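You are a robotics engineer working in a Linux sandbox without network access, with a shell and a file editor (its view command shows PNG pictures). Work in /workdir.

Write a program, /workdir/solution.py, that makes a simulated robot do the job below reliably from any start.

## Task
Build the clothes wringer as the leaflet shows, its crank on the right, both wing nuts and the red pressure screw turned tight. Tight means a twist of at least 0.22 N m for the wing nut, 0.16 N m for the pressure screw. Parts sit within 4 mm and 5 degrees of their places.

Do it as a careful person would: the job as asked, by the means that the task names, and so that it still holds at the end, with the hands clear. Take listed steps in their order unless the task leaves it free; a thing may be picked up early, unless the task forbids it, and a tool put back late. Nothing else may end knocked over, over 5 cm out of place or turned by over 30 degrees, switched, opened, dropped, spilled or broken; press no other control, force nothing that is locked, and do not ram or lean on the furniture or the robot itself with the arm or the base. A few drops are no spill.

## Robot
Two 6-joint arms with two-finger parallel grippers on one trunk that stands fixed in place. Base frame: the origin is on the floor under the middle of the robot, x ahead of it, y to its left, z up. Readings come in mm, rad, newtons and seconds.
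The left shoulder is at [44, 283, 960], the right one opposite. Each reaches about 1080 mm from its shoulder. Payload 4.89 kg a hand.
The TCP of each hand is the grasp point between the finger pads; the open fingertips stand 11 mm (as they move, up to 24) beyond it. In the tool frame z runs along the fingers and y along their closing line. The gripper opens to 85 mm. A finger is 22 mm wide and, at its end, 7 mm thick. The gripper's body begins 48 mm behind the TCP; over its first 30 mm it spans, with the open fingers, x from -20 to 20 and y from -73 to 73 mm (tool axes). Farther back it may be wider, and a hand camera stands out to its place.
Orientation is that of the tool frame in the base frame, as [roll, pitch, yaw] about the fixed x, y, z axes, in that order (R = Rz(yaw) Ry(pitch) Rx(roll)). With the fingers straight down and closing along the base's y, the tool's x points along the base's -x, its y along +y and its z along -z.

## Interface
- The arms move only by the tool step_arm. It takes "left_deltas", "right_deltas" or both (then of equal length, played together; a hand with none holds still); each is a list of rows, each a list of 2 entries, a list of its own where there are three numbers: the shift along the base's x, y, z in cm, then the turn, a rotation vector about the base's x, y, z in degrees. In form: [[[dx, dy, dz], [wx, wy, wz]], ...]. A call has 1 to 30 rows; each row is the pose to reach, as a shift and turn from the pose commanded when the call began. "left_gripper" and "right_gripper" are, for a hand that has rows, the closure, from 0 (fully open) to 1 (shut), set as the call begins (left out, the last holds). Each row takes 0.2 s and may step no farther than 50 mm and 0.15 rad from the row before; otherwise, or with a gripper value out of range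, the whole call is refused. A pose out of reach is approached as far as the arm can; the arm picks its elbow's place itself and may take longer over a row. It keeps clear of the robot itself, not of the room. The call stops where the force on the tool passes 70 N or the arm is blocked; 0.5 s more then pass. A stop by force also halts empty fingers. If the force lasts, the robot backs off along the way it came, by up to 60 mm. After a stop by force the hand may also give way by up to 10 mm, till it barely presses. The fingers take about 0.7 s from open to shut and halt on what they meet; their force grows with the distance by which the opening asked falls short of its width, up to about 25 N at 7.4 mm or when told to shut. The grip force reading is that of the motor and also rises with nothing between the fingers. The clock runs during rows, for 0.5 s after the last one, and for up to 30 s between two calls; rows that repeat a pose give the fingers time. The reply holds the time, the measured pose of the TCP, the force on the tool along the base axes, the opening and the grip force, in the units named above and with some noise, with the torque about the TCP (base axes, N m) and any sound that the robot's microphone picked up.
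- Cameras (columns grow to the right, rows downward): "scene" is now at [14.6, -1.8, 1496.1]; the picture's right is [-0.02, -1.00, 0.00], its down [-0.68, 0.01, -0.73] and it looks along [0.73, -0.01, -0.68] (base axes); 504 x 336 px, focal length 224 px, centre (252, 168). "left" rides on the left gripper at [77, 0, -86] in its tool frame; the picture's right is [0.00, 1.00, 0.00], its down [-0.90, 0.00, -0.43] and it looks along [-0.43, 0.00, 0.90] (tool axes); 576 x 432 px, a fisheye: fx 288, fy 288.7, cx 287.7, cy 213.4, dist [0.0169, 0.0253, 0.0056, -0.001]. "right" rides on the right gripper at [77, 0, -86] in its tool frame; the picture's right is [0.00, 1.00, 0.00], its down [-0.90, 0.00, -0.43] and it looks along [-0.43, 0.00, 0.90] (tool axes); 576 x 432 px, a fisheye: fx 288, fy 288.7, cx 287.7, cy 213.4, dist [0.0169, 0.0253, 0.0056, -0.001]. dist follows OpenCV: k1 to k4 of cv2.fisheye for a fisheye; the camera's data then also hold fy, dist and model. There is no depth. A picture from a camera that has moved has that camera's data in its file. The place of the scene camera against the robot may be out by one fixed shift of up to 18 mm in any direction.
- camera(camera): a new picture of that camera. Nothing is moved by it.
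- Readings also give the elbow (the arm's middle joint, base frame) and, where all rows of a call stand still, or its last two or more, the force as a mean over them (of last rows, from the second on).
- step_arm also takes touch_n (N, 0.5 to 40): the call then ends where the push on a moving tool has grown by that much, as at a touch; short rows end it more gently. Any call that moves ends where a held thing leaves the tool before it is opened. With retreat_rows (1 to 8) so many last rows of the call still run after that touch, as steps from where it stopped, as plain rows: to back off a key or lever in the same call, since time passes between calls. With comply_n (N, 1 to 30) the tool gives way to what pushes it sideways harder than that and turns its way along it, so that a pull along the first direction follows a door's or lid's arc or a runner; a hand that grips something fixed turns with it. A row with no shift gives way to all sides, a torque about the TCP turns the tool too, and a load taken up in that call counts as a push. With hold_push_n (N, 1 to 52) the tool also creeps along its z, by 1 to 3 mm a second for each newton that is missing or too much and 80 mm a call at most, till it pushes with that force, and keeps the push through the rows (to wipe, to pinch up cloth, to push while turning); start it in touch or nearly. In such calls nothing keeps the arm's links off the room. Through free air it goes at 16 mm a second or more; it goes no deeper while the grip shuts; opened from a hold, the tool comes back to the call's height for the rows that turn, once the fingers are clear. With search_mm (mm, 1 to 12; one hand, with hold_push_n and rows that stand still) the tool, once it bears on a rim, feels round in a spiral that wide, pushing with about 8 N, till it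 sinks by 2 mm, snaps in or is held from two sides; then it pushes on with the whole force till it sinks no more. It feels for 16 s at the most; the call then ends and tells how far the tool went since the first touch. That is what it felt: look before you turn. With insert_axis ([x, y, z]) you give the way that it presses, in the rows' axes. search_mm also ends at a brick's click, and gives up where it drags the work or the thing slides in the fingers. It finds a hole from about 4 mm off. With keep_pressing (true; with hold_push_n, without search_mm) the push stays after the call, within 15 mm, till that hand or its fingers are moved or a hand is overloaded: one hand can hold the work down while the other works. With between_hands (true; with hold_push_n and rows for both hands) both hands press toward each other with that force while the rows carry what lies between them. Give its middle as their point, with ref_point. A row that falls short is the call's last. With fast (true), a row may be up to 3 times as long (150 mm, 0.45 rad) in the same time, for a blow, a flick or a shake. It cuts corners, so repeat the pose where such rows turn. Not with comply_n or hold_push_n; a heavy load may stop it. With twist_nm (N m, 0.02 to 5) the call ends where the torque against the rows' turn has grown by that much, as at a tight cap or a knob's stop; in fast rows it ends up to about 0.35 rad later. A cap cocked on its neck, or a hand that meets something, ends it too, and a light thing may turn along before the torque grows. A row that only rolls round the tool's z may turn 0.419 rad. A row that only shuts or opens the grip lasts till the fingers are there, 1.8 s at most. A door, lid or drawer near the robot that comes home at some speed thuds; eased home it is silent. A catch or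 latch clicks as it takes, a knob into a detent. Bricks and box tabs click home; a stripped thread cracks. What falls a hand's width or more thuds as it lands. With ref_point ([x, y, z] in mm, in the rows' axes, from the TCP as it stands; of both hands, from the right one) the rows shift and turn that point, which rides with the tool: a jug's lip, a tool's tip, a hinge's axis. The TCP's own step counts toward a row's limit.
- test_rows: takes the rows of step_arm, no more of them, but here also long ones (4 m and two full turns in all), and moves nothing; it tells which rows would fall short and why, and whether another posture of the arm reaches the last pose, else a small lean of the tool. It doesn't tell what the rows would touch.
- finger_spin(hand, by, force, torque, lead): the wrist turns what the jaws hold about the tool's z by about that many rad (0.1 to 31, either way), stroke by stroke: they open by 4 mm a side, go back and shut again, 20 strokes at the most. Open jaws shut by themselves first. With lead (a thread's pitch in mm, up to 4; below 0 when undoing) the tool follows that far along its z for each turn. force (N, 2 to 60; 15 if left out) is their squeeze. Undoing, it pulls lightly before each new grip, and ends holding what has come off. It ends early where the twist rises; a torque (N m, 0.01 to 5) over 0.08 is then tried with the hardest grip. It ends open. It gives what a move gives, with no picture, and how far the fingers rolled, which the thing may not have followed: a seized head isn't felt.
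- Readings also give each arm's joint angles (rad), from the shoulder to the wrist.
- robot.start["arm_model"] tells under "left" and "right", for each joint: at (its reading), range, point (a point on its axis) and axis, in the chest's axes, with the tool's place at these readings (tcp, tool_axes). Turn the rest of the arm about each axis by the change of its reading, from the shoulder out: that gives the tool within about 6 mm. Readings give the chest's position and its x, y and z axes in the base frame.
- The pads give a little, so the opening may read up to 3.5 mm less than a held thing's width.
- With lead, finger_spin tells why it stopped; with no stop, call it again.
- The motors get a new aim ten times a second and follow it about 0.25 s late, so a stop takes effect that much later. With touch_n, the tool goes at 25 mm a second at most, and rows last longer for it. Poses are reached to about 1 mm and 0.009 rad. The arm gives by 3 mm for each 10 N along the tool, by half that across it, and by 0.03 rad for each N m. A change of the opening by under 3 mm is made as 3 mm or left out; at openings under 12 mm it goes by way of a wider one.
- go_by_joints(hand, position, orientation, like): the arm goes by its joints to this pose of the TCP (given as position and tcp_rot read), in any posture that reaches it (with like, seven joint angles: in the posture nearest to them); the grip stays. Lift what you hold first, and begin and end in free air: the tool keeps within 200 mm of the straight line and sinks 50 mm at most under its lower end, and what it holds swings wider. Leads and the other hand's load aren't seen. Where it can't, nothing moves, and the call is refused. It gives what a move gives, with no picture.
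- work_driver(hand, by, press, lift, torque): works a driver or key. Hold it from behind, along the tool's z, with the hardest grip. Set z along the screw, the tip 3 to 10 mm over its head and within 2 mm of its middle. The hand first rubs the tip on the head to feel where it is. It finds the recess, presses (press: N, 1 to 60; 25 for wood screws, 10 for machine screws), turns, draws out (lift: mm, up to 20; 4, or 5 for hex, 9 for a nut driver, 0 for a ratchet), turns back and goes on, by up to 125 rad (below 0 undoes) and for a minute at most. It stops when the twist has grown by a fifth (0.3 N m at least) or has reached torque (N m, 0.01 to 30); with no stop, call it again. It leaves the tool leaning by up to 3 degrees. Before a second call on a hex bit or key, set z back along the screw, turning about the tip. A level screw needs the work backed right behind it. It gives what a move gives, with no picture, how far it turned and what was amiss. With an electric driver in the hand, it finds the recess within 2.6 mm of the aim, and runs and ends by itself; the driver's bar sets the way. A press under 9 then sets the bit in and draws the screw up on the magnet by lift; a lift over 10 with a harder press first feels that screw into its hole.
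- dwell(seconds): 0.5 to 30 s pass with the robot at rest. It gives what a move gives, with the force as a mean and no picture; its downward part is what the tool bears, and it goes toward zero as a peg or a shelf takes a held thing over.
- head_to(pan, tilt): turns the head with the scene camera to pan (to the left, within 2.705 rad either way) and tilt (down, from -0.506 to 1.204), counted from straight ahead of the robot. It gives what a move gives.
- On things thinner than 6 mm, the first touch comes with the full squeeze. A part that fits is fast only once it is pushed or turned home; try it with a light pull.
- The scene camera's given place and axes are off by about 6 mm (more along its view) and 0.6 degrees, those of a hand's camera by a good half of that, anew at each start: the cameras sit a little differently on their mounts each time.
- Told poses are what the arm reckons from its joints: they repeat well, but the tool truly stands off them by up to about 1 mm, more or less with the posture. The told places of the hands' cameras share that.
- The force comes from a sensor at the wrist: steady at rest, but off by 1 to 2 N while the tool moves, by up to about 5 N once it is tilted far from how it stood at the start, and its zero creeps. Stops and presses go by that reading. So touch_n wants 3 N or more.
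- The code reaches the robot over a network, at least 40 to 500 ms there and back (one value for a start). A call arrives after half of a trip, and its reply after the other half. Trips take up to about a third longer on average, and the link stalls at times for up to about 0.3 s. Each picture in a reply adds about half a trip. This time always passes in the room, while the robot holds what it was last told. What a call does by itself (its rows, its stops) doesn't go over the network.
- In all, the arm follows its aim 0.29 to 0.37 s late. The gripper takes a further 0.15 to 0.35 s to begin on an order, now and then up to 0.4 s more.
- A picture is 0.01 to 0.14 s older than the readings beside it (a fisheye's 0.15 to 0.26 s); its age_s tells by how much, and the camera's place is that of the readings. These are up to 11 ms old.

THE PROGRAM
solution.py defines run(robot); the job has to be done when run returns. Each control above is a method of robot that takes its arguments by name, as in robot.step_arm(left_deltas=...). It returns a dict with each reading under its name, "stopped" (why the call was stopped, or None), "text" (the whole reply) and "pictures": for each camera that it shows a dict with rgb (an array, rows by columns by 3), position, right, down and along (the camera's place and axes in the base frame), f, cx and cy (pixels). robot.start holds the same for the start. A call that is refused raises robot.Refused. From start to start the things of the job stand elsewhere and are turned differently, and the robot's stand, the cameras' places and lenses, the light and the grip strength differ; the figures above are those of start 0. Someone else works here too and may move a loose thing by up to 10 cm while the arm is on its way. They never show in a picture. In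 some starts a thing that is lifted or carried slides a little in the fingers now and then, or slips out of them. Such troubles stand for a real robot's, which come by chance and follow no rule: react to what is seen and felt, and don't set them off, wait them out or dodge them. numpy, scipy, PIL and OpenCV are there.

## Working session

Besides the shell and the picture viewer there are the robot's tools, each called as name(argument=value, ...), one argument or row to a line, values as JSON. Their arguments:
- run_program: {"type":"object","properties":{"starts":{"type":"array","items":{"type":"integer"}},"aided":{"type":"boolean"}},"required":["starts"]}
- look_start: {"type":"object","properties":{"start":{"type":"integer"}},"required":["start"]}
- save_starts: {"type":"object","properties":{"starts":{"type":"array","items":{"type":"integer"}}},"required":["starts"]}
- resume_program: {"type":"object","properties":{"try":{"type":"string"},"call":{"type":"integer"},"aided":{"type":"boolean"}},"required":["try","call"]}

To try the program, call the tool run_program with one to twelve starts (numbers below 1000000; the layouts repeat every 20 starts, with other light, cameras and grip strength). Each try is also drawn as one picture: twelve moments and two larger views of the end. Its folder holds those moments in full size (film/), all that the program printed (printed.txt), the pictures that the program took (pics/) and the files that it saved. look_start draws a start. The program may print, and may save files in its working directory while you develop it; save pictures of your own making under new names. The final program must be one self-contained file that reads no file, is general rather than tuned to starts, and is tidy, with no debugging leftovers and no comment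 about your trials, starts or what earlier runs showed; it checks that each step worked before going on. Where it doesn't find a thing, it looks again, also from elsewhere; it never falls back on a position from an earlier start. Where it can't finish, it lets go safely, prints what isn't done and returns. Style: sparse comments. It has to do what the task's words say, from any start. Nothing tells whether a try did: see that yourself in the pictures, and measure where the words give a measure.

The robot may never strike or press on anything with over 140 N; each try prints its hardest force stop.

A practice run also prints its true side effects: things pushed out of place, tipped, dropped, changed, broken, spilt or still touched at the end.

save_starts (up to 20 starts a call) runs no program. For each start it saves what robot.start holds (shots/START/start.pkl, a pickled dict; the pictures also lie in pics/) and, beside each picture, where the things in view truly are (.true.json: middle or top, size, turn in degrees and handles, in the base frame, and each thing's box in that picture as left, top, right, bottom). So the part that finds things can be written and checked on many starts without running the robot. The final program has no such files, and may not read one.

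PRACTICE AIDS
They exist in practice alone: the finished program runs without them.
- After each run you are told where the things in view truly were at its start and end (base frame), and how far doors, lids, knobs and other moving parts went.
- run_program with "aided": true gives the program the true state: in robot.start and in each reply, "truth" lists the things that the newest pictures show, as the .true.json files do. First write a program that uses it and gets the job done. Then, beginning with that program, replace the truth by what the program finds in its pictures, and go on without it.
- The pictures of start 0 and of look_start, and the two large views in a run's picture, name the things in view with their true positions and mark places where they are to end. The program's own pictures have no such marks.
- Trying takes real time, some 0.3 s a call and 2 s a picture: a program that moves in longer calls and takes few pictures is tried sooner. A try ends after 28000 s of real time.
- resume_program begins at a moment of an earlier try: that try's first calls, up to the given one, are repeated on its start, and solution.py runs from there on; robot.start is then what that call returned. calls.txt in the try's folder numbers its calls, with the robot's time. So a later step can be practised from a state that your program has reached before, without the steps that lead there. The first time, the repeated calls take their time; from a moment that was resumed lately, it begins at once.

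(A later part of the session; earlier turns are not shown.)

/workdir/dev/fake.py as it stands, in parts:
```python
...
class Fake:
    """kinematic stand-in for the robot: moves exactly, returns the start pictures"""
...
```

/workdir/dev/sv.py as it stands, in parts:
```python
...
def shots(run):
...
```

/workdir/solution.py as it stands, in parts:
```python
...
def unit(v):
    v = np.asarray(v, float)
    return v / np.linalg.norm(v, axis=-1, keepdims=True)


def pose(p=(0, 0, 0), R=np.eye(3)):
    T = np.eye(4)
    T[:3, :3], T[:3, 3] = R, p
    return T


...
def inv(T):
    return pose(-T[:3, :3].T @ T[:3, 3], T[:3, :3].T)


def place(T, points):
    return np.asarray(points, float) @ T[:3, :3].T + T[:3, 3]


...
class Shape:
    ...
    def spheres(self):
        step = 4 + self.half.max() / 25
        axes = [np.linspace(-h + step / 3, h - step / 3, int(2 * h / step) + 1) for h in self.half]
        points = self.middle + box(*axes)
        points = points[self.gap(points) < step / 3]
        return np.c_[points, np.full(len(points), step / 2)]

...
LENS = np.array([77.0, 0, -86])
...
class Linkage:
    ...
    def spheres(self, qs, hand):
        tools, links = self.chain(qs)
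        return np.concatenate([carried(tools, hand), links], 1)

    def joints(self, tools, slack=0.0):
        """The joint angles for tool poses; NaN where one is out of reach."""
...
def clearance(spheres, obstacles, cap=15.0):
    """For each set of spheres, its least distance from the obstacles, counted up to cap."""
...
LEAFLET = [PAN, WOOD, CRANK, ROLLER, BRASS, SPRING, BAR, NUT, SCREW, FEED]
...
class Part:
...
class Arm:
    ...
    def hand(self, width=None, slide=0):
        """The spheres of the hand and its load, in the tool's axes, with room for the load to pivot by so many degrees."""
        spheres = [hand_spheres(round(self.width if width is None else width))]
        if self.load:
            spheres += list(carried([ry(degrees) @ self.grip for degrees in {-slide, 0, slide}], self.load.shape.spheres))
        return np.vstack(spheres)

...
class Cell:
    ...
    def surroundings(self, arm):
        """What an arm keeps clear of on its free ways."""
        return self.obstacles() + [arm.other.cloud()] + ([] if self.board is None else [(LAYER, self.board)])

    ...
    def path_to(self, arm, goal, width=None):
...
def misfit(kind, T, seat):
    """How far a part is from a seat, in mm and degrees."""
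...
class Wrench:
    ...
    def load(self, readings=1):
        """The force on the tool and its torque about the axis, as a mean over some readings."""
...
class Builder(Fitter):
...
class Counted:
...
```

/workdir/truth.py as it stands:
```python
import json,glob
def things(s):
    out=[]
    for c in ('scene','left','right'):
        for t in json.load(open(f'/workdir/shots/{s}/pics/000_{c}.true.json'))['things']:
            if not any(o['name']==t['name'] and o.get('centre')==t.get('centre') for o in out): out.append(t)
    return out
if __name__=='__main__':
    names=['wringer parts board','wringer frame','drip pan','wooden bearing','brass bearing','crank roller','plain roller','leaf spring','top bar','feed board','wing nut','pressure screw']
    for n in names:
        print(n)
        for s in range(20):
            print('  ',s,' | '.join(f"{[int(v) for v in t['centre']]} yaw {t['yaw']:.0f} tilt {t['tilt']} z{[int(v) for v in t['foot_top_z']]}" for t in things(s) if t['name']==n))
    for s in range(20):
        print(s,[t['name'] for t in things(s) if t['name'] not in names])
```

```bash
cd /workdir && cat src/i_threads.py; cat dev/main.py; cat mk.sh dev/sb.sh
```

```text
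# ---------------------------------------------------------------- turning nuts and the screw

NOTCH = 7.5


class Wrench:
    """A hand that turns a nut or the screw in clockwise strokes, between the headings top and end.
    The side forces tell it where to grip (centre) and what to turn about (axis)."""

    def __init__(self, cell, part):
        self.cell, self.name, self.thread, self.wide = cell, part.kind.name, part.kind.thread, part.kind.thread.span + 14
        self.centre = self.axis = shift(*part.T[:2, 3], (cell.frame @ part.seat)[2, 3] + self.thread.level)
        cost, self.arm, self.hold, self.top, self.length = min(self.swings(cell.obstacles(part)), key=lambda swing: swing[0], default=[None] * 5)
        if cost is None:
            raise Setback(f"there is no way to turn the {self.name}")
        self.end, self.zero = self.top - self.length, np.zeros(4)
        self.guard = 0.12 + 0.13 * np.hypot(*self.hold[:2, 2])  # a leaning hand feels twist less clearly
        note("swing", cost, self.arm.name, slope(self.hold[:3, 2], -EZ), self.top, self.length)

    def swings(self, obstacles):
        """Yields the cost, arm, hold, top and length of each stroke of a half or a quarter turn that there is room for."""
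        for arm, lean, flip in itertools.product(self.cell.arms, (0, 15, 30, 45, 60, 75), (0, 180)):
            beyond = 7 * np.sin(np.radians(lean)) - 5 * np.cos(np.radians(lean))
            hold = shift(beyond, 0, 6) @ ry(-lean) @ DOWN @ shift(-5, 0, 6 - fingertip(self.thread.core)) @ rz(flip)
            tools = np.array([self.centre @ rz(-NOTCH * k) @ hold for k in range(48)])
            qs = arm.linkage.joints(tools)
            costs = strain(qs) + 0 * arm.linkage.joints(shift(z=45) @ tools)[:, 0]
            within = np.flatnonzero(np.isfinite(costs))
            if len(within):
                rooms = clearance(arm.linkage.spheres(qs[within], hand_spheres(self.wide)), obstacles + [arm.other.parked], 2)
                costs[within[rooms < 0.9]] = np.nan
            for length, first in itertools.product((24, 12), range(48)):
                run = (first + np.arange(length + 1)) % 48
                jump = np.abs(np.diff(qs[run], axis=0)).max()
                if np.isfinite(costs[run]).all() and jump < 0.4:
                    cost = costs[run].max() + 12 / length + jump + np.abs(qs[run, 5]).max() / 10 + lean / 150
                    yield cost, arm, hold, -NOTCH * first, NOTCH * length

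    def tool_at(self, angle, rise=0):
        return shift(z=rise) @ self.centre @ rz(angle) @ self.hold

    @property
    def left(self):
        """The degrees that remain of the stroke."""
        return (heading(self.arm.T @ inv(self.hold)) - self.end + 60) % 360 - 60

    def load(self, readings=1):
        """The force on the tool and its torque about the axis, as a mean over some readings."""
        arm, loads = self.arm, []
        for k in range(readings):
            self.cell.follow(arm, [arm.T] * (k > 0))
            loads.append([*arm.force, arm.torque[2] + np.cross(arm.T[:3, 3] - self.axis[:3, 3], arm.force)[2] / 1000])
        note("   loads", [round(l[3], 2) for l in loads]) if readings > 1 else None
        return np.mean(loads, 0)

    def grip(self):
        self.zero = self.load()
        self.cell.jaws(self.arm, 0)
        note("  shut", self.arm.width, (self.load() - self.zero)[:3], (self.load() - self.zero)[3])
        if not self.thread.core - 5 < self.arm.width < self.thread.span + 3:
            raise Setback("the fingers missed the wings")
        self.centre = shift(*0.6 * (self.load() - self.zero)[:2] / GIVE) @ self.centre

    def release(self):
        self.cell.jaws(self.arm, self.wide)

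    def turn(self, degrees, **options):
        """Turns what the jaws hold, following the thread down and giving way to the present force."""
        arm, ease = self.arm, shift(*(self.load() - self.zero)[:3] / GIVE)
        poses = [ease @ self.axis @ shift(z=(self.thread.pitch + 1) * angle / 360) @ rz(angle) @ inv(self.axis) @ arm.T
                 for angle in np.linspace(0, -degrees, int(degrees / 6) + 2)[1:]]
        stopped = self.cell.follow(arm, poses + poses[-1:] * 2, **options)
        note("  turn", stopped, self.left, (self.load() - self.zero)[:3], (self.load() - self.zero)[3], (arm.T - self.axis)[2, 3], self.axis[:2, 3])
        return stopped

    def run_on(self):
        """Turns to the end of the stroke; returns False where the thread gets stiff on the way."""
        while self.left > 4:
            degrees = self.left / np.ceil(self.left / 48)
            if self.turn(degrees, twist_nm=self.guard) or (self.load() - self.zero)[3] > self.guard - 0.02:
                return False
            if degrees > 25:
                error = np.linalg.solve(np.eye(2) - rz(-degrees)[:2, :2], (self.load() - self.zero)[:2] / GIVE)
                self.axis = shift(*np.clip(0.3 * error, -0.5, 0.5)) @ self.axis
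        return True

    def probe(self, degrees):
        """Turns a little; returns the twist that this took, against the reading with open jaws."""
        self.turn(degrees)
        held = self.load(3)
        self.release()
        return (held - self.load(3))[3]

    def drive(self):
        """Turns till two probes in a row find the thread tight."""
        enough, twist, stiff = self.thread.tight + 0.09, 0, False
        for _ in range(int(14 * 360 / self.length) + 30):
            if self.left < 4:
                back = [self.tool_at(angle) for angle in np.arange(self.end, self.top + 1, NOTCH)[1:]]
                self.cell.follow(self.arm, back + back[-1:] * 2)
            self.grip()
            stiff = stiff or not self.run_on()
            if stiff and self.left >= 4:
                before, twist = twist, self.probe(4 if twist > enough else 6)
                note("  probe", twist)
                if min(before, twist) > enough:
                    return
                stiff = twist > 0.09
            else:
                self.release()
        raise Setback(f"the {self.name} does not get tight")


class Builder(Fitter):
    def read_wings(self, part, views):
        """Finds a nut's or screw's heading and height on its thread; returns how far it has sunk."""
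        seat = part.seat
        kind, others = part.kind, self.bodies(part)
        shifts, tried, found = rises(*np.arange(-16, 3, 1.0)), [], []
        for yaw in range(0, 180, 8):
            T = self.frame @ seat @ rz(yaw)
            scores = match(kind, T, views, None, others, shifts)
            tried.append((scores.max(), shift(*shifts[scores.argmax()]) @ T))
        for _, T in sorted(tried, key=lambda t: -t[0])[:4]:
            body = Body(kind.shape, T, (1.5, 1.5, 2, 0.02, 0.02, 0.15))
            fit([body], [view.but(play=(0.4, 0.001)) for view in views], others, (3, 2, 1.5))
            found.append(body)
        body = max(found, key=lambda b: b.support)
        note("wings", body.support, body.count, difference(inv(self.frame) @ body.T, seat), views=views, bodies=[body])
        if body.support < 0.25 or not sits(kind, body.T, self.frame @ seat):
            part.seat = None
            raise Setback(f"the {kind.name} cannot be made out on its thread")
        part.T = body.T
        return (seat - inv(self.frame) @ body.T)[2, 3]

    def tighten(self, part):
        """Turns a nut or the screw home, and looks whether it has come down all the way."""
        wrench, points = Wrench(self, part), place(part.T, part.shape.points[::12])
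        arm = wrench.arm
        self.park(arm.other)
        self.travel(arm, wrench.tool_at(wrench.top - wrench.length / 2, 45), wrench.wide)
        swept = [arm.cloud([wrench.tool_at(angle, rise) for angle in np.linspace(wrench.end, wrench.top, 7) for rise in (0, 45)])]
        views = [self.view(arm)]
        views += filter(None, [self.look(arm.other, points, 170, 65, views, self.bodies(part), swept)])
        self.read_wings(part, views)
        wrench.centre = wrench.axis = shift(*part.T[:2, 3], wrench.centre[2, 3])
        angle = wrench.end + (heading(part.T) - wrench.end) % wrench.length
        self.travel(arm, wrench.tool_at(angle, 45))
        try:
            if self.feel(arm, wrench.tool_at(angle)):
                raise Setback("the fingers met something")
            wrench.drive()
        except Setback:
            wrench.release()
            raise
        finally:
            self.line(arm, shift(z=45) @ arm.T, 15)
            self.refind_frame()
        arm, views = self.nearest(points.mean(0)), []
        self.park(arm.other)
        for lean in (50, 65):
            views += filter(None, [self.look(arm, points, 170, lean, views, self.bodies(part))])
        if self.read_wings(part, views) < part.kind.thread.travel:
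            raise Setback(f"the {part.kind.name} jams before it is home")

    def mount(self, kind, seat):
        setbacks = 0
        for _ in range(40):
            part = next((part for part in self.parts if part.seat is seat), None)
            try:
                self.recover()
                if not part:
                    self.step(kind, seat)
                    continue
                if kind.thread:
                    self.tighten(part)
                return
            except Setback as trouble:
                note("setback", str(trouble))
                setbacks += 1
                if setbacks > 8:
                    break
        raise Setback(f"the {kind.name} could not be put in")

    def stand_back(self):
        """Puts down what a hand still holds, and takes both hands clear."""
        for _ in range(3):
            try:
                self.recover()
                for arm in self.arms:
                    if arm.load:
                        plan = Planner(self, arm.load).aside()
                        if plan is None:
                            raise Setback(f"there is no place for the {arm.load.kind.name}")
                        self.put_down(plan.then)
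                for arm in self.arms:
                    self.park(arm)
                return
            except Setback as trouble:
                print(f"The hands are not clear yet: {trouble}.")


import pickle,time,traceback,base64
STATE=None
STOP_AT=99
TRUTH={};NOW=[None];LOG=[];SHOTS=[];CALLS=[0,0.0]
def fmt(x):
    if isinstance(x,(float,np.floating)): return '%.2f'%x
    if isinstance(x,np.ndarray) and x.shape==(6,): x=x*[1,1,1,57.3,57.3,57.3]
    if isinstance(x,(np.ndarray,tuple,list)): return '('+' '.join('%.1f'%v if isinstance(v,(float,np.floating)) else str(v) for v in x)+')'
    return str(x)
SHAPES={id(k.shape):k.name for k in LEAFLET+[STAND]}
def note(*a,views=(),bodies=()):
    line='%d %.0fs '%tuple(CALLS)+' '.join(map(fmt,a))
    if views:
        line+=' #%d'%len(SHOTS)
        SHOTS.append(dict(views=[{k:(cv2.imencode('.jpg',x,[1,93])[1] if k=='rgb' else [(None,T) for _,T in x] if k=='blockers' else x) for k,x in vars(v).items() if k not in('tensor','flow','clear','colours')} for v in views],bodies=[(SHAPES[id(b.shape)],b.T) for b in bodies]))
    if a[0] in('setback','stock','wings'): line+=' T'+' '.join('%d:(%.0f %.0f %.0f)/%s'%(k[0],*place(inv(NOW[1].board),k[1]),v) for n,d in TRUTH.items() if NOW[0] and NOW[0].split()[-1] in n and (NOW[0][:4] in n or 'bearing' not in n) for k,v in d.items())
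    LOG.append(line)
    open('log.txt','w').write('\n'.join(LOG)+'\n')
def snapshot(job,k):
    return dict(k=k,call=CALLS[0],time=CALLS[1],frame=job.frame,board=job.board,mounts=[a.mount for a in job.arms],parts=[(p.kind.name,p.T,None if p.seat is None else [s is p.seat for s in p.kind.seats].index(True)+1) for p in job.parts])
class Counted:
    def __init__(s,robot): s.r=robot; s.start=robot.start; s.Refused=robot.Refused
    def __getattr__(s,name):
        def call(**k):
            CALLS[0]+=1; r=getattr(s.r,name)(**k); CALLS[1]=float(r.get('time',CALLS[1])); s.last=r
            if r.get('stopped') and 'as much as' not in r['stopped'] or 'sound' in r['text'].lower() or 'heard' in r['text'].lower(): note('  reply',name,r.get('stopped'),[l for l in r['text'].split('\n') if 'sound' in l.lower() or 'heard' in l.lower()])
            for t in r.get('truth') or []: TRUTH.setdefault(t['name'],{}); TRUTH[t['name']]={k:v for k,v in TRUTH[t['name']].items() if k[0]==CALLS[0]}; TRUTH[t['name']][CALLS[0],tuple(t['centre'])]=t.get('yaw')
            return r
        return call
def run(robot):
    job=Builder(Counted(robot)); states=[]; steps=[(kind,seat) for kind in LEAFLET for seat in kind.seats]; k=0
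    try:
        if STATE:
            S=min(pickle.loads(base64.b64decode(STATE)),key=lambda S:abs(S['time']-robot.start['time'])); job.S=S; KN={x.name:x for x in LEAFLET}; job.frame,job.board,k=S['frame'],S['board'],S['k']; CALLS[0]=S['call']
            for a,m in zip(job.arms,S['mounts']): a.mount=m
            for name,T,seated in S['parts']:
                p=Part(KN[name]); p.T=T; p.seat=min(p.kind.seats,key=lambda s:misfit(p.kind,T,job.frame@s)[0]) if seated else None; job.parts.append(p)
        else: job.survey()
        while True:
            states.append(snapshot(job,k))
            if k>=min(len(steps),STOP_AT): break
            note('=== step',k,steps[k][0].name); NOW[:]=steps[k][0].name,job; job.mount(*steps[k]); k+=1
        if 'experiment' in globals(): experiment(job)
    except Exception as e:
        note('FAILED',traceback.format_exc()[-700:] if not isinstance(e,Setback) else str(e)); print(LOG[-1][-300:])
    try: job.stand_back()
    except Exception: note('FAILED back',traceback.format_exc()[-500:])
    print('reached step',k,'time',CALLS[1],'setbacks',sum('setback' in l for l in LOG))
    pickle.dump(states,open('states.pkl','wb')); pickle.dump(SHOTS,open('shots.pkl','wb'))
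python3 /workdir/build.py "$@"
#!/bin/bash
# sb.sh batch start.. : setbacks and oddities
b=$1; shift
for s in "$@"; do echo "== $s"; grep -E "setback|FAILED|lost|stock|anew|reply|short|no room" runs/${b}_start$s/log.txt | grep -v "torque grew\|push on\|asked\|left the tool" | sed -e 's/; the commanded pose is now the measured one//' -e 's/reply step_arm//' -e 's/-0\.0/0/g' -e 's/ T[0-9]*:/ T/' | cut -c1-${W:-125} | head -${N:-24}; done
```

```bash
cd /workdir && for s in 45 46 57 44; do echo == $s; grep -n -m1 -B9 -A2 "no free way" runs/023_start$s/log.txt | cut -c1-200; done; cat tmp/t5.py; cat dev/fake.py | head -60
```

```text
== 45
130-370 718s measure 0.77 264.00 (1.0 -0.1 0.9 0.0 -0.3 0.2) (0.5 0.6 0.4) #45
131-372 725s plan top bar seat (1.1 right 61.7)
132-376 741s measure 0.80 275.00 (1.6 -1.2 -1.9 0.6 0.0 -0.1) (0.5 0.2 0.2) 0.63 121.48 (-0.7 0.3 -0.2 0.0 -0.0 0.0) #46
133-376 741s frame 0.60 720.65 (0.1 0.6 -0.2 0.0 -0.1 -0.0)
134-382 749s measure 0.82 573.00 (-0.4 -0.1 0.5 0.1 0.3 0.0) (0.4 0.2 0.2) 0.64 140.65 (-0.3 0.0 -0.8 -0.0 -0.0 0.0) #47
135-386 756s   leg True (-0.2 -0.3 1.8) (0.4 0.1 2.4)
136-386 756s descend 0.02
137-391 761s confirm 0.69 450.00 (1.5 0.1) (-0.0 0.7 1.3 0.1 0.0 -0.1) #48
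138-391 761s === step 9 wing nut
139:391 761s setback there is no free way for the arm T391:(-128 2 6)/-1.0 391:(-180 -41 9)/-1.0
140-391 761s setback there is no free way for the arm T391:(-128 2 6)/-1.0 391:(-180 -41 9)/-1.0
141-391 761s setback there is no free way for the arm T391:(-128 2 6)/-1.0 391:(-180 -41 9)/-1.0
== 46
146-380 804s plan wing nut seat (1.0 right 24.6)
147-384 816s measure 0.51 279.20 (0.7 0.6 -0.2 0.1 -0.5 0.1) (0.6 0.2 0.4) 0.51 35.85 (-0.7 0.2 0.3 0.0 -0.0 0.0) #48
148-384 816s frame 0.60 142.16 (0.8 -0.1 0.4 -0.0 -0.0 -0.3)
149-390 828s measure 0.52 400.93 (0.4 0.2 -0.2 0.4 0.6 0.1) (0.5 0.2 0.4) 0.44 57.71 (0.1 0.3 0.6 0.0 0.0 -0.0) #49
150-394 835s   leg True (-0.7 -0.4 4.1) (0.1 -0.5 -0.7)
151-395 837s   leg False (-1.0 -0.3 0.5) (-0.4 -0.2 0.1)
152-395 837s descend -0.66
153-399 840s confirm 0.47 290.04 (0.3 0.5) (-0.3 -0.1 -0.6 0.5 -0.0 -1.3) #50
154-399 840s swing 0.79 left 0.00 -285.00 180.00
155:399 840s setback there is no free way for the arm T399:(-231 18 -1)/132.0 399:(-15 110 216)/75.0
156-399 840s swing 0.79 left 0.00 -285.00 180.00
157-399 840s setback there is no free way for the arm T399:(-231 18 -1)/132.0 399:(-15 110 216)/75.0
== 57
157-403 825s measure 0.60 137.81 (0.4 0.7 0.8 -0.9 2.1 -0.5) (0.2 0.2 0.9) #48
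158-404 826s plan wing nut seat (0.7 right 24.7)
159-408 836s measure 0.55 280.39 (1.3 -0.3 0.2 -0.3 0.2 0.1) (0.6 0.2 0.4) 0.58 36.25 (0.4 1.2 0.5 0.0 0.0 -0.0) #49
160-408 836s frame 0.68 136.13 (0.4 1.0 0.4 -0.0 0.0 -0.1)
161-414 847s measure 0.52 405.82 (0.5 -0.2 0.0 -0.0 -2.0 0.6) (0.5 0.2 0.4) 0.55 59.34 (0.2 0.8 0.6 0.0 -0.0 0.0) #50
162-418 854s   leg True (-0.4 -0.2 0.8) (-0.3 -0.1 0.4)
163-418 854s descend -1.41
164-422 857s confirm 0.50 283.53 (1.2 1.0) (-1.3 0.0 -1.0 0.8 0.6 1.6) #51
165-422 857s swing 0.85 left 0.00 -285.00 180.00
166:422 857s setback there is no free way for the arm T422:(-15 110 216)/76.0 422:(-132 -1 5)/174.0
167-422 857s swing 0.85 left 0.00 -285.00 180.00
168-422 857s setback there is no free way for the arm T422:(-15 110 216)/76.0 422:(-132 -1 5)/174.0
== 44
1-26 52s === step 0 drip pan
2-31 96s close drip pan 1.28 (1.1 1.0) (-85.2 351.8 -2.6) 1.09
3-31 96s plan drip pan hand (4.4 left 44.0)
4-33 104s pregrasp 0.46 129.54 (0.6 0.6 -1.5 -0.6 -0.2 0.0) #0
5-39 114s grip 58.90 57.50 (3.1 -2.6 -1.0)
6-41 116s measure 0.59 51.41 (9.3 0.1 8.5 -0.1 8.5 -0.1) (1.1 1.9 0.3) #1
7-42 117s plan drip pan hand (1.7 left 44.0)
8:42 117s setback there is no free way for the arm T42:(-86 352 55)/0.0
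9-43 119s plan drip pan hand (1.7 left 44.0)
10-43 119s setback there is no free way for the arm T43:(-86 352 55)/0.0
from p1 import *
import solution as S, os
os.chdir('/workdir/tmp')
def build(n,F,upto=12):
    c0=cell_of(n); c=S.Builder(S.Counted(F(n,S))); c.frame,c.board=c0.frame,c0.board; S.NOW[:]='wing nut',c
    for kind in S.LEAFLET:
        for k,seat in enumerate(kind.seats):
            p=S.Part(kind); c.parts.append(p)
            if len(c.parts)<=upto: p.T=c.frame@seat; p.seat=seat
            else: p.T=[q.T for q in c0.parts if q.kind.name==kind.name][k]
    return c
if __name__=='__main__':
  class F(fake.Fake):
    turned=0
    def step_arm(s,**a):
        y={h:s.r[h+'_tcp_rot'] for h in('left','right')}; r=fake.Fake.step_arm(s,**a)
        for h in('left','right'):
            r[h+'_gripper_width']=max(r[h+'_gripper_width'],15); shut=r[h+'_gripper_width']<16
            if shut: s.turned-=np.degrees((Rotation.from_euler('xyz',r[h+'_tcp_rot'])*Rotation.from_euler('xyz',y[h]).inv()).as_rotvec()[2])
            r[h+'_wrist_torque']=[0,0,shut*min(0.03+max(0,s.turned-2160)*0.011,0.9)]
            if shut and 'twist_nm' in a and s.turned>2175: r['stopped']='asked'
        return r
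  for n in range(20):
    c=build(n,F); out=[]
    for k in (9,10,11):
        try: w=S.Wrench(c,c.parts[k]); out.append('%s%.0f/%d'%(w.arm.name[0],slope(w.hold[:3,2],-EZ),w.length))
        except S.Setback: out.append('NONE')
    print(n,*out,end=' | ')
  print()
  c=build(11,F); S.LOG.clear()
  for a in c.arms: c.park(a)
  c.read_wings=lambda *a:8; c.refind_frame=lambda:0
  c.tighten(c.parts[9]); print(len(S.LOG),c.robot.r.turned,*S.LOG[:5],*S.LOG[-7:],sep='\n')
  for n,k in ((11,3),(5,8),(11,9)):
    c=build(n,F,k); S.LOG.clear(); p=c.parts[k]; c.refind_frame=lambda:0
    for a in c.arms: c.park(a)
    how,pl=S.Planner(c,p).plan(p.kind.seats[0]); arm=pl.first.arm; c.travel(arm,S.shift(z=55)@pl.first.tool); arm.load,arm.grip=p,S.inv(pl.first.grasp.T); c.follow(arm,[arm.T],pl.first.grasp.width)
    c.measure(arm,[c.view(arm)]); arm.grip=S.inv(pl.first.grasp.T); p.T=arm.T@arm.grip; c.measure=lambda *a:c.frame
    for _ in range(2):
        if arm.load:
            try: c.step(p.kind,p.kind.seats[0])
            except S.Setback as e: print('SB',e)
    print(*[l[:90] for l in S.LOG[-4:]],sep='\n')
  c=build(11,F,11); S.LOG.clear()
  for a in c.arms: c.park(a)
  t=time.time()
  try: c.find(S.SCREW,S.SCREW.seats[0])
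  except S.Setback as e: print('SB',e)
  print(time.time()-t,*[l[:90] for l in S.LOG[-3:]],sep='\n')
import pickle,sys,json,numpy as np
from scipy.spatial.transform import Rotation
sys.path[:0]=['/workdir']
import truth
class Fake:
    """kinematic stand-in for the robot: moves exactly, returns the start pictures"""
    class Refused(Exception): pass
    def __init__(s,n,K):
        s.start=pickle.load(open(f'/workdir/shots/{n}/start.pkl','rb')); s.r=dict(s.start); s.K=K; s.truth=truth.things(n); s.t=0
        s.L={h:K.Linkage(k,np.array([60,420*k,960.])) for h,k in (('left',1),('right',-1))}
    def step_arm(s,**a):
        K=s.K; s.r=r=dict(s.r); r['stopped']=None; r['text']=''
        for h in ('left','right'):
            if h+'_deltas' in a:
                T0=K.pose(r[h+'_position'],Rotation.from_euler('xyz',r[h+'_tcp_rot']).as_matrix()); P=T0
                for d,w in a[h+'_deltas']:
                    T=K.nudged(T0,np.r_[np.array(d)*10,np.radians(w)]); mm,dg=K.apart(T,P); assert mm<=50 and np.radians(dg)<=0.15,(mm,dg); P=T
                    q=s.L[h].joints(T,0.2); assert q is not None,T
                r[h+'_position']=T[:3,3]; r[h+'_tcp_rot']=Rotation.from_matrix(T[:3,:3]).as_euler('xyz'); r[h+'_joint angles']=np.insert(q,2,0)
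                if h+'_gripper' in a: r[h+'_gripper_width']=85.3*(1-a[h+'_gripper'])
                s.t+=0.2*len(a[h+'_deltas'])+0.8
        return r
    def camera(s,camera):
        r=dict(s.r); p=dict(s.start['pictures'][camera]); K=s.K
        T=lambda r:K.pose(r[camera+'_position'],Rotation.from_euler('xyz',r[camera+'_tcp_rot']).as_matrix())
        D=T(r)@K.inv(T(s.start)); p['position']=K.place(D,p['position'])
        for k in ('right','down','along'): p[k]=D[:3,:3]@p[k]
        r['pictures']={camera:p}; r['truth']=s.truth; s.t+=0.3
        return r
```

```bash
cd /workdir && cat src/b_shapes.py src/e_kinds.py
```

```text
# ---------------------------------------------------------------- the wringer, its parts and the hand
# Frame axes: origin under the middle of the base, x away from the robot, y to the left.
# Long parts lie along their own x; a bearing's x is its axle, a nut's or screw's x runs through its wings.

POST_Y, POST_TOP, STUD_X, STUD_TOP, PEG_X, PEG_TOP, SLOT_FLOOR = 110, 178, 14, 212, -42, 112, 70
BOARD_THICKNESS, BOARD_FRONT = 9, -225
CRANK_ARM = box((131, 139), (-9, 9), (-70, 9))


def frame_shape():
    faces = (POST_Y - 8, POST_Y + 8)
    prong = prism([(8, SLOT_FLOOR), (19.3, SLOT_FLOOR), (19.3, POST_TOP), (10, POST_TOP), (8, 174)], 1, faces)
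    post = [prism([(-56, 20), (56, 20), (56, 25.5), (19.3, 50), (-19.3, 50), (-56, 25.5)], 1, faces),
            box((-19.3, 19.3), faces, (50, SLOT_FLOOR)), *mirrored(0, prong),
            prism([(-19.3, 64), (-19.3, 94), (-66.5, 94), (-66.5, 88)], 1, faces),
            rod(2, [(94, 4), (PEG_TOP - 2, 4), (PEG_TOP, 2.5)], (PEG_X, POST_Y), 12)]
    studs = [rod(2, [(POST_TOP, 3), (STUD_TOP - 2, 3), (STUD_TOP, 2)], (-s * STUD_X, s * POST_Y), 12) for s in (1, -1)]
    ribs = mirrored(0, box((31, 37), (-68, 68), (20, 24)))
    return Shape([box((-66, 66), (-128, 128), (0, 20)), *mirrored(1, *post), *ribs, *studs], 4)


def bearing_shape(back, groove, chamfer, mouth, half_groove, half_mouth):
    horn = [(half_groove, groove), (12.85, groove), (12.85, mouth), (half_mouth, mouth), (half_groove, chamfer)]
    flange = [box((8.8, 12.6), (-12.85, 12.85), (back, groove)), *mirrored(1, prism(horn, 0, (8.8, 12.6)))]
    walls = mirrored(1, box((-8.8, 8.8), (half_groove, 6.9), (groove, mouth)))
    return Shape([box((-8.8, 8.8), (-6.9, 6.9), (back, groove)), *walls, *mirrored(0, *flange)], 1.5)


def roller_shape(crank):
    solids = [rod(0, [(-78.2, 17), (-76.2, 19), (76.2, 19), (78.2, 17)], sides=32),
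              rod(0, [(-94.5, 7.3), (94.5, 7.3)], sides=16),
              rod(0, [(-126, 4.2), (131 if crank else 126, 4.2)], sides=12)]
    if crank:
        solids += [CRANK_ARM, rod(0, [(139, 5.5), (171, 11), (181, 10), (185, 7)], (0, -62), 16)]
    return Shape(solids, 4)


def spring_shape():
    arch = [(0, 17.2), (24, 16.1), (48, 12.7), (100, 0), (120, 0)]
    leaves = [prism([a, b, (b[0], b[1] + t), (a[0], a[1] + t)], 1, (-6.7, 6.7))
              for a, b, t in zip(arch, arch[1:], (6, 6, 3, 3))]
    return Shape(mirrored(0, *leaves, box((120, 128), (-12, 12), (0, 3)))
                 + [box((-7.5, 7.5), (-7.4, 7.4), (16, 23.5))], 3)


def bar_shape():
    holes = [(s * POST_Y, s * STUD_X, z, 3.75, up) for s in (1, -1) for z, up in ((0, -1), (20, 1))]
    return Shape([box((-128, 128), (-24, 24), (0, 20))], 4, holes + [(0, 0, 20, 12, 1), (0, 0, 20, 5.5, 1)])


def feed_shape():
    holes = [(s * POST_Y, 4.3, z, 4.7, up) for s in (1, -1) for z, up in ((0, -1), (8.7, 1))]
    return Shape([box((-125.5, 125.5), (-23, 22.4), (0, 8.7)), box((-125.5, 125.5), (-23, -12.5), (8.7, 20.4))], 4, holes)


def pan_shape():
    arc = np.radians([0, 30, 60, 90])
    outline = [(a * (x - 6 + 6 * np.cos(t)), b * (y - 6 + 6 * np.sin(t)), z)
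               for x, y, z in ((98.7, 28.6, 15), (96, 26.5, 0)) for a in (1, -1) for b in (1, -1) for t in arc]
    return Shape([np.array(outline)], 4)


def nut_shape():
    wing = [(5.5, 2.1), (7.8, 2.1), (19.1, 10.9), (18.7, 15.8), (17.75, 19.8), (12.7, 21.1), (9.7, 18.5), (5.9, 8.55)]
    return Shape([rod(2, [(0, 7.5), (8.3, 7.5)], sides=16), *mirrored(0, prism(wing, 1, (-2, 2)))], 1.5,
                 [(0, 0, 0, 3.2, -1), (0, 0, 8.3, 3.2, 1)])


def screw_shape():
    ball = rod(0, [(3 * np.sin(a), 3 * np.cos(a)) for a in np.radians([-75, -45, -15, 15, 45, 75])], sides=12)
    handle = (box((-22.1, 22.1), (-3, 3), (42.5, 48.5))[:, None] + ball).reshape(-1, 3)
    return Shape([rod(2, [(0, 4.2), (1, 4.8), (35, 4.8)], sides=12), rod(2, [(35, 8.8), (52.4, 8.8)], sides=16),
                  handle[ConvexHull(handle).vertices]], 2)


def fixtures_shape():
    """The rests, cradles, block and pegs of the parts board."""
    rests = [box((x - 4, x + 4), (y - 21, y + 21), (0, 7)) for x in (-26, -155) for y in (195, -347)]
    cradles = [box((x + d - 5, x + d + 5), (y - 14, y + 14), (0, 26))
               for x, y in ((-86, 274), (-90, -205)) for d in (-86, 86)]
    pegs = [box((-182.3, -177.7), (y - 2.3, y + 2.3), (0, 8)) for y in (20, -40)]
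    return Shape([*rests, *cradles, *pegs, box((40, 60), (-252, -242), (0, 15)),
                  box((-195, -165), (-125, -95), (0, 40))], 4)


FRAME = frame_shape()
FIXTURES = fixtures_shape()
BOARD = Shape([box((BOARD_FRONT, 105), (-390, 390), (-BOARD_THICKNESS, 0))], 8)
TABLE = Shape([box((-290, 600), (-1100, 700), (-70, -BOARD_THICKNESS))], 2000)
KEEP_OUT = Shape([box((112, 600), (-1100, -60), (-10, 135)), box((175, 600), (-1100, 500), (-10, 275))], 2000)
LAYER = Shape([box((-280, 130), (-480, 480), (-BOARD_THICKNESS, 30))], 2000)
TRUNK = Shape([box((-300, 50), (-90, 90), (0, 1600)), box((-300, 190), (-520, 520), (0, 860))], 2000)


def fingertip(width):
    """How far beyond the TCP the fingertips stand at this opening."""
    return np.sqrt(57.5 ** 2 - (width / 2 - 5.7) ** 2) - 33


def pads_shape(width):
    a, t = width / 2, fingertip(width)
    outline = [(s * (5 + 6 * np.cos(k)), t - 6 + 6 * np.sin(k)) for s in (1, -1) for k in np.linspace(0, np.pi / 2, 5)]
    outline += [(11, t - 37.5), (-11, t - 37.5)]
    rubber = prism(np.multiply(outline, (0.98, 1)), 1, (a, a + 1.4))
    return Shape(mirrored(1, rubber, prism(outline, 1, (a + 1.4, a + 6.5))), 2)


@lru_cache(None)
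def hand_shape(width):
    """What a hand hides from a camera."""
    a, t = width / 2, fingertip(width)
    finger = [box((-12, 12), (a - 0.5, a + 7.5), (t - 38, t + 1)),
              prism([(a + 6, t - 6), (a + 12, t - 7), (a + 16, t - 36), (a + 6, t - 38)], 0, (-9, 9)),
              prism([(a, t - 44), (a + 8, t - 37), (a + 33, t - 45), (70, -75), (62, -95), (6, -80)], 0, (-21, 21))]
    return Shape(mirrored(1, *finger) + [box((-22, 22), (-30, 30), (-100, -47)),
                                         rod(2, [(-300, 39), (-98, 39)], sides=8)], 2000)


def beads(a, b, radius, spacing=1.0):
    count = int(np.linalg.norm(np.subtract(a, b)) / (radius * spacing)) + 2
    return np.c_[np.linspace(a, b, count), np.full(count, radius)]


@lru_cache(None)
def hand_spheres(width):
    a, t = width / 2, fingertip(width)
    swing = np.arcsin(np.clip((a - 5.7) / 57.5, -1, 1))
    knuckle = (30.6 + 31.7 * np.cos(0.6 - swing), -83 + 31.7 * np.sin(0.6 - swing))
    finger = [beads((x, a + 3.25, t - start), (x, a + 3.25, t - 34), 3.25, 1.7)
              for x, start in ((-7.6, 5), (-2.7, 3.25), (2.7, 3.25), (7.6, 5))]
    finger += [beads((x, a + 7.5, t - 11), (x, a + 10, t - 36), 4, 1.6) for x in (-4, 4)]
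    for x in (-1, 0, 1):
        finger += [beads((8 * x, a + 7, t - 44), (13 * x, 12.7, -77), 7, 1.5),
                   beads((8 * x, a + 25, t - 50), (13 * x, *knuckle), 7.5, 1.5),
                   beads((8 * x, a + 12, t - 44), (8 * x, a + 18, t - 46), 7)[1:2]]
    finger = np.vstack(finger)
    ring = [(25 * np.cos(k), 25 * np.sin(k), -113, 15) for k in np.arange(8) * np.pi / 4]
    palm = [(x, y, z, 12) for x in (-9, 9) for y, z in ((-12, -60), (0, -59), (12, -60), (-32, -82), (32, -82))]
    camera = [(82, 0, -97, 19), (58, 0, -111, 12), (-37, 0, -92, 20), (-37, 0, -106, 20), (0, 0, -85, 24)]
    return np.vstack([finger, finger * (1, -1, 1, 1), ring, palm, camera, beads((0, 0, -135), (0, 0, -262), 41, 0.7)])


# ---------------------------------------------------------------- the kinds of parts

Grasp = namedtuple("Grasp", "T width cost")
Thread = namedtuple("Thread", "core span level pitch tight travel")
UPRIGHT = [np.eye(4)]
EITHER_WAY = [np.eye(4), rz(180)]
ANY_SIDE = [np.eye(4), rx(180), rx(90), ry(90)]
RUBBER = Shape([rod(0, [(-78, 19), (78, 19)])], 50)
HANDLE = Shape([box((-25, 25), (-6, 6), (39.5, 51.5)), rod(2, [(35, 9), (53, 9)])], 50)


class Kind:
    """rests: the attitudes in which it lies. twins: poses in its own axes that leave it looking the same.
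    holds: the ways to pinch it. stances: the poses about its seat in which it may be let go, with their costs.
    way: the offsets from the seat by which it comes in, the nearest first. base: the part that holds its seat.
    painted: the piece that has the colour. trim: other pieces, with their colours."""

    def __init__(self, name, shape, colour, rests=UPRIGHT, seats=(), twins=EITHER_WAY, painted=None, holds=(),
                 stances=((np.eye(4), 0),), way=(), thread=None, base=None, trim=()):
        self.name, self.shape, self.colour, self.rests, self.seats, self.twins = name, shape, colour, rests, seats, twins
        self.painted, self.holds, self.way, self.thread = painted or shape, holds, np.array(way, float), thread
        self.stances = [(T @ twin, cost) for T, cost in stances for twin in twins]
        self.long, self.base, self.trim = bool(shape.half.max() > 50), base, trim
        self.axle = EX * (painted is RUBBER) + EZ * bool(thread)

    @cached_property
    def grasps(self):
        grasps = []
        for hold in self.holds:
            some = list(pinches(*hold))
            hands = carried([grasp.T for grasp in some], hand_spheres(round(some[0].width) + 5))
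            grasps += itertools.compress(some, clearance(hands, [(self.shape, np.eye(4))], 2) > 1.2)
        return grasps


def pinches(closing, width, spots, depths, asides=(0,), cost=0.0):
    """Grasps from all round the closing axis. spots: x, y, z and cost; depths: how far the fingertips pass them."""
    z = unit(np.cross(closing, EY if closing[0] else EX))
    for lean, flip in itertools.product(range(0, 360, 15), (0, 180)):
        R = turn(closing, lean) @ pose(R=np.c_[np.cross(closing, z), closing, z]) @ rz(flip)
        for spot, depth, aside in itertools.product(spots, depths, asides):
            yield Grasp(shift(*spot[:3]) @ R @ shift(aside, 0, depth - fingertip(width)), width,
                        cost + spot[3] + (max(depths) - depth) / 8 + abs(aside) / 12 + 0.5 * abs(np.sin(np.radians(2 * lean))))


def snatches(shape, T):
    """Rough grasps from above, on whatever of a lying part comes between the pads."""
    points = place(T, shape.points)
    for yaw, lean, aside, height in itertools.product(range(0, 360, 15), (0, -25, 25), range(-16, 17, 4), (1.5, 4, 7, 11)):
        middle = place(shift(*points.mean(0)) @ rz(yaw), (aside, 0, 0))
        tips = shift(*middle[:2], points[:, 2].min() + height + abs(lean) / 10) @ rz(yaw) @ ry(lean) @ DOWN
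        between = place(inv(tips), points)
        between = between[(np.abs(between[:, 0]) < 10.5) & (between[:, 2] < -1)]
        if len(between) < 20:
            continue
        low, high = between[:, 1].min(), between[:, 1].max()
        a, b = (between[np.abs(between[:, 1] - y) < 0.8][:, ::2] for y in (low, high))
        skew = np.linalg.norm(np.max([a.min(0) - b.max(0), b.min(0) - a.max(0), [0, 0]], 0)) / (high - low + 0.1)
        bite = min(np.minimum(11 - np.abs(side[:, 0]), -side[:, 1]).max() for side in (a, b))
        if 3 < high - low < 62 and skew < 0.25 and bite > 1.5:
            tool = tips @ shift(0, (low + high) / 2, -fingertip(high - low))
            yield Grasp(inv(T) @ tool, high - low, 8 * skew + 6 / bite + abs(lean) / 50)


def spread_along(y, z, reach, balance=0):
    return [(x, y, z, abs(x - balance) / 30) for x in np.linspace(-reach, reach, 7)]


def rocked(half_width, rolls, rises):
    return [(shift(z=rise + half_width * abs(np.sin(np.radians(roll)))) @ rx(roll), (roll / 12) ** 2 + rise / 4)
            for roll in rolls for rise in rises]


def bearing_holds(z):
    spot, depths, asides = [(0, 0, z, 0)], (-5, -2, 1, 4, 8), (-7, 0, 7)
    return [(EX, 25.2, spot, depths, asides), (EY, 25.7, spot, depths[2:], asides, 1), (EZ, 2 * z, spot, depths[2:], asides, 1)]


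def rises(*heights):
    return np.outer(heights, EZ)


ANY_YAW = [(rz(yaw), 0) for yaw in range(0, 180, 15)]
STAND = Kind("frame", FRAME, None)
PAN = Kind("drip pan", pan_shape(), "slate", [np.eye(4), rx(180)], [shift(z=20) @ rz(90)],
           holds=[(EY, 57.5, spread_along(0, 14.5, 66), (4.5, 6.5, 9))], stances=rocked(26.5, (0, -8, 8, -15, 15), (0, 3)),
           way=[(0, 0, 14), (-90, 0, 105)])
WOOD = Kind("wooden bearing", bearing_shape(0, 11.8, 17.9, 22, 5.45, 9.9), "walnut", ANY_SIDE,
            [shift(0, s * POST_Y, SLOT_FLOOR) @ rz(90) for s in (1, -1)], holds=bearing_holds(11), way=rises(113, 155))
CRANK = Kind("crank roller", roller_shape(True), "white", [rx(-90), rx(90)], [shift(z=86) @ rz(-90)], UPRIGHT, RUBBER,
             [(rx(roll)[:3, 1], 38, spread_along(0, 0, 60, 25)[1:], (5, 12)) for roll in range(0, 180, 20)],
             [(rx(roll), (roll / 40) ** 2) for roll in range(-90, 91, 10)], rises(101, 160),
             trim=[(Shape([CRANK_ARM], 50), "red")])
ROLLER = Kind("plain roller", roller_shape(False), "white", seats=[shift(z=124) @ rz(90)], painted=RUBBER,
              holds=[(EY, 38, spread_along(0, 0, 60), (5, 12))], stances=[(rx(roll), 0) for roll in range(0, 360, 15)],
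              way=rises(63, 122))
BRASS = Kind("brass bearing", bearing_shape(28, 10.2, 3.9, 0, 6, 9.4), "brass", ANY_SIDE,
             [shift(0, s * POST_Y, 118) @ rz(90) for s in (1, -1)], holds=bearing_holds(14), way=rises(65, 107))
SPRING = Kind("leaf spring", spring_shape(), "navy", [np.eye(4), rx(90), rx(180)], [shift(z=146) @ rz(90)],
              holds=[(EY, 14.8, [(0, 0, 19.7, 0)], (5, 10)), (EZ, 7.5, [(0, 0, 19.7, 0)], (4, 9)),
                     (EY, 13.4, [(s * x, 0, z, x / 25) for x, z in ((30, 18), (48, 15), (66, 10)) for s in (1, -1)], (4, 8))],
              stances=rocked(12, (0, -10, 10, -20, 20), (0,)), way=rises(37, 98))
BAR = Kind("top bar", bar_shape(), "pale", [np.eye(4), rx(90), rx(180)], [shift(z=POST_TOP) @ rz(90)],
           holds=[(EY, 48, spread_along(0, 10, 84), (3, 7, 11)), (EZ, 20, spread_along(0, 10, 75), (-12, -8, -2))],
           way=rises(38, 72))
NUT = Kind("wing nut", nut_shape(), "steel", [rx(115), np.eye(4), rx(90), rx(160)],
           [shift(-s * STUD_X, s * POST_Y, STUD_TOP - 6) for s in (1, -1)],
           holds=[(EX, 38, [(0, 0, 13, 0)], (2.5, 3.3, 4.2, 7), (-7.5, -6, 0, 6, 7.5), 1), (EY, 4, [(0, 0, 16, 0)], (3, 5, 14), (-6, 0, 6))],
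           stances=ANY_YAW, way=rises(10, 35), thread=Thread(15, 38, -4, 1.0, 0.22, 5.5))
SCREW = Kind("pressure screw", screw_shape(), "red", [rx(90), np.eye(4)], [shift(z=POST_TOP + 1)], painted=HANDLE,
             holds=[(EX, 50, [(0, 0, 45.5, 0)], (3, 5, 8), (-6, 0, 6), 1), (EY, 18, [(0, 0, 45, 0)], (5, 9))],
             stances=ANY_YAW, way=rises(23, 50), thread=Thread(18, 50, 29, 1.5, 0.16, 6), base=BAR)
FEED = Kind("feed board", feed_shape(), "pale", [np.eye(4), rx(90), rx(-165)], [shift(-46.3, 0, 94) @ rz(-90)], UPRIGHT,
            holds=[(EY, 45.4, spread_along(-0.3, 4.4, 84), (2.5, 5, 8)), (EY, 10.5, spread_along(-17.7, 15, 93), (2, 4.5), (0,), 0.5),
                   (unit((0, 10.5, 20.4)), 23, spread_along(-17.7, 10.2, 75), (5, 9), (0,), 0.5)],
            way=[(0, 0, 22), (-40, 0, 40)])
LEAFLET = [PAN, WOOD, CRANK, ROLLER, BRASS, SPRING, BAR, NUT, SCREW, FEED]
```

```bash
cd /workdir && ls runs/023_start45 | head -20; tail -3 runs/023_start45/calls.txt | cut -c1-300; ls runs/023_start45/pics | tail -4; cat dev/pics.py; cat tmp/p1.py | head -40
```

```text
calls.txt
film
film.png
log.txt
pics
printed.txt
shots.pkl
solution.py
states.pkl
391 761.1 s camera
392 774.2 s step_arm
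393 779.8 s step_arm
432_right.json
432_right.png
433_left.json
433_left.png
# views from a run's saved pictures (tool pose from the camera's told pose)
import sys,json,glob; sys.path[:0]=['/workdir/dev']
from ds import *
CAM=pose(LENS,np.c_[[0,1,0],unit([-0.9,0,-0.43]),unit([-0.43,0,0.9])])
def pic_view(run,k,mounts=None,width=85):
    f=glob.glob(f'/workdir/runs/{run}/pics/{k:03d}_*.png')[0]; p=json.load(open(f[:-3]+'json')); p['rgb']=cv2.imread(f)[...,::-1]; name=f[:-4].split('_')[-1]
    T=pose(p['position'],np.c_[p['right'],p['down'],p['along']])@inv(CAM)
    return View(p,name,np.eye(4) if mounts is None else mounts[name],[(width,T)])
import sys,time; sys.path[:0]=['/workdir/dev','/workdir/tmp']
from ds import *; import fake,k as K
KN={k.name:k for k in LEAFLET}
def cell_of(n):
    c=Cell(fake.Fake(n,K)); F=pickle.load(open(f'/workdir/tmp/cal{n}.pkl','rb'))[0]; c.frame=F; c.board=F@shift(z=-1.2)
    for nm,T in pickle.load(open(f'/workdir/tmp/found{n}.pkl','rb')):
        p=Part(KN[nm]); p.T=shift(z=np.clip(sunken(p.kind,T,c.board),0,4))@T; c.parts.append(p)
    return c
def desc(s): return '%s%.0f'%(s.arm.name[0],slope(s.tool[:3,2],-EZ))
if __name__=='__main__':
  only=[a for a in sys.argv[1:] if not a.isdigit()]
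  for n in [int(a) for a in sys.argv[1:] if a.isdigit()]:
    c=cell_of(n); line=[]
    for kind in LEAFLET:
        ps=sorted([p for p in c.parts if p.kind is kind],key=lambda p:-p.middle[1])
        for p,seat in zip(ps,kind.seats):
            if not only or kind.name[:2] in only:
                t=time.time(); how,pl=Planner(c,p).plan(seat); t=time.time()-t
                line.append(kind.name[:2]+(':%s%.1f %s>%s'%(how[0].upper(),pl.cost,desc(pl.first),desc(pl.then) if how!='hand' else desc(pl.then[0])+desc(pl.then[1])) if pl else ':NONE')+(' %ds'%t if t>4 else ''))
            p.T=c.frame@seat
    print(n,' | '.join(line),flush=True)
```

```bash
cd /workdir && export OMP_NUM_THREADS=1 OPENBLAS_NUM_THREADS=1 && cat > tmp/w1.py <<'E'
import sys,glob,json,pickle; sys.path[:0]=['/workdir/dev','/workdir/tmp','/workdir']
import numpy as np, fake, solution as S
from solution import *
CAM=pose(LENS,np.c_[[0,1,0],unit([-0.9,0,-0.43]),unit([-0.43,0,0.9])])
KN={x.name:x for x in LEAFLET}
def restore(run,n,k=-1):
    St=pickle.load(open(f'/workdir/runs/{run}/states.pkl','rb'))[k]
    job=Builder(S.Counted(fake.Fake(n%20,S))); job.frame,job.board=St['frame'],St['board']
    for name,T,seated in St['parts']:
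        p=Part(KN[name]); p.T=T; p.seat=min(p.kind.seats,key=lambda s:misfit(p.kind,T,job.frame@s)[0]) if seated else None; job.parts.append(p)
    return job
def last_tool(run,name,upto=1e9):
    f=[f for f in sorted(glob.glob(f'/workdir/runs/{run}/pics/*_{name}.json')) if int(f.split('/')[-1].split('_')[0])<=upto][-1]; p=json.load(open(f))
    return pose(p['position'],np.c_[p['right'],p['down'],p['along']])@inv(CAM)
if __name__=='__main__':
  for n,w in ((45,64),(46,50),(57,50)):
    run=f'023_start{n}'; job=restore(run,n)
    for a in job.arms:
        a.T=last_tool(run,a.name); a.q=a.linkage.joints(a.T,0.3); a.width=85 if a.name=='left' else w
    for a in job.arms:
        sp=a.linkage.spheres(a.q,a.hand())
        print(n,a.name,np.round(place(inv(job.frame),a.T[:3,3])),np.round(a.q,2),[round(float(clearance(sp,[o],30)[0]),1) for o in job.surroundings(a)], job.path_to(a,a.home) is not None)
E
python3 tmp/w1.py
```

```text
45 left [-97.  61. 333.] [0.34 0.86 0.9  2.59 1.35 2.37] [30.0, 30.0, 30.0, 30.0, 30.0, 30.0, 30.0, 30.0, 30.0, 30.0, 30.0, 30.0, 30.0, 30.0, 30.0, 30.0, 30.0, 30.0, 30.0, 30.0, 30.0] True
45 right [-69.  68. 218.] [0.41 1.3  0.83 3.7  2.27 1.57] [30.0, 30.0, 30.0, 30.0, 30.0, 30.0, 30.0, 30.0, 30.0, 30.0, 30.0, 30.0, 30.0, 30.0, 26.7, 30.0, 30.0, 30.0, 30.0, 30.0, 22.4] False
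46 left [-15. 170. 276.] [-0.02  0.89  0.65  1.24  0.95  2.26] [30.0, 30.0, 30.0, 30.0, 30.0, 30.0, 30.0, 30.0, 30.0, 30.0, 30.0, 30.0, 30.0, 30.0, 30.0, 30.0, 30.0, 30.0, 30.0, 29.3, 30.0] True
46 right [-34. 116. 249.] [ 0.68  1.32  0.69  3.6   2.5  -0.04] [30.0, 30.0, 30.0, 30.0, 30.0, 30.0, 30.0, 30.0, 30.0, 30.0, 30.0, 30.0, 30.0, 30.0, 30.0, 30.0, 30.0, 30.0, 30.0, 29.3, 30.0] False
57 left [-16. 169. 276.] [0.06 0.92 0.61 1.29 0.93 2.35] [30.0, 30.0, 30.0, 30.0, 30.0, 30.0, 30.0, 30.0, 30.0, 30.0, 30.0, 30.0, 30.0, 30.0, 30.0, 30.0, 30.0, 30.0, 30.0, 27.7, 30.0] True
57 right [-35. 116. 250.] [ 0.62  1.2   0.94  3.72  2.46 -0.01] [30.0, 30.0, 30.0, 30.0, 30.0, 30.0, 30.0, 30.0, 30.0, 30.0, 30.0, 30.0, 30.0, 30.0, 30.0, 30.0, 30.0, 30.0, 30.0, 27.7, 30.0] False
```

```bash
cd /workdir && export OMP_NUM_THREADS=1 OPENBLAS_NUM_THREADS=1 && cat > tmp/w2.py <<'E'
from w1 import *
run='023_start44'; job=restore(run,44); sh=pickle.load(open(f'/workdir/runs/{run}/shots.pkl','rb'))
a=job.arms[0]; a.T=last_tool(run,'left'); a.q=a.linkage.joints(a.T,0.3); a.width=58.9
b=job.arms[1]; b.T=b.home; b.q=b.linkage.joints(b.T)
a.load=job.parts[0]; a.load.T=sh[1]['bodies'][0][1]; a.grip=inv(a.T)@a.load.T
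print(np.round(place(inv(job.board),a.load.T[:3,3])),np.round(a.load.T[:3,:3],2),a.q)
for sl in (0,9):
    sp=a.linkage.spheres(a.q,a.hand(None,sl))
    print([round(float(clearance(sp,[o],30)[0]),1) for o in job.surroundings(a)], job.path_to(a,a.home) is not None)
E
python3 tmp/w2.py; grep -v "setback there is no free" runs/023_start44/log.txt | tail -5 | cut -c1-200; python3 dev/sv.py 023_start44 1
```

```text
[-86. 352.  42.] [[ 0.99 -0.02  0.16]
 [ 0.02  1.    0.05]
 [-0.17 -0.04  0.99]] [-0.02269622  0.74911881  1.86740896  3.38346824  1.53792752  0.02947372]
[30.0, 24.0, 30.0, 30.0, 30.0, 30.0, 30.0, 30.0, 30.0, 30.0, 30.0, 30.0, 30.0, 30.0, 30.0, 30.0, 30.0, 30.0, 30.0, -6.0] False
[7.4, -1.6, 30.0, 30.0, 30.0, 30.0, 30.0, 30.0, 30.0, 29.3, 30.0, 30.0, 30.0, 30.0, 30.0, 30.0, 30.0, 30.0, 30.0, -23.4] False
47 124s plan drip pan hand (1.7 left 44.0)
48 126s plan drip pan hand (1.7 left 44.0)
49 127s plan drip pan hand (1.7 left 44.0)
50 128s plan drip pan hand (1.7 left 44.0)
50 128s FAILED the drip pan could not be put in
```

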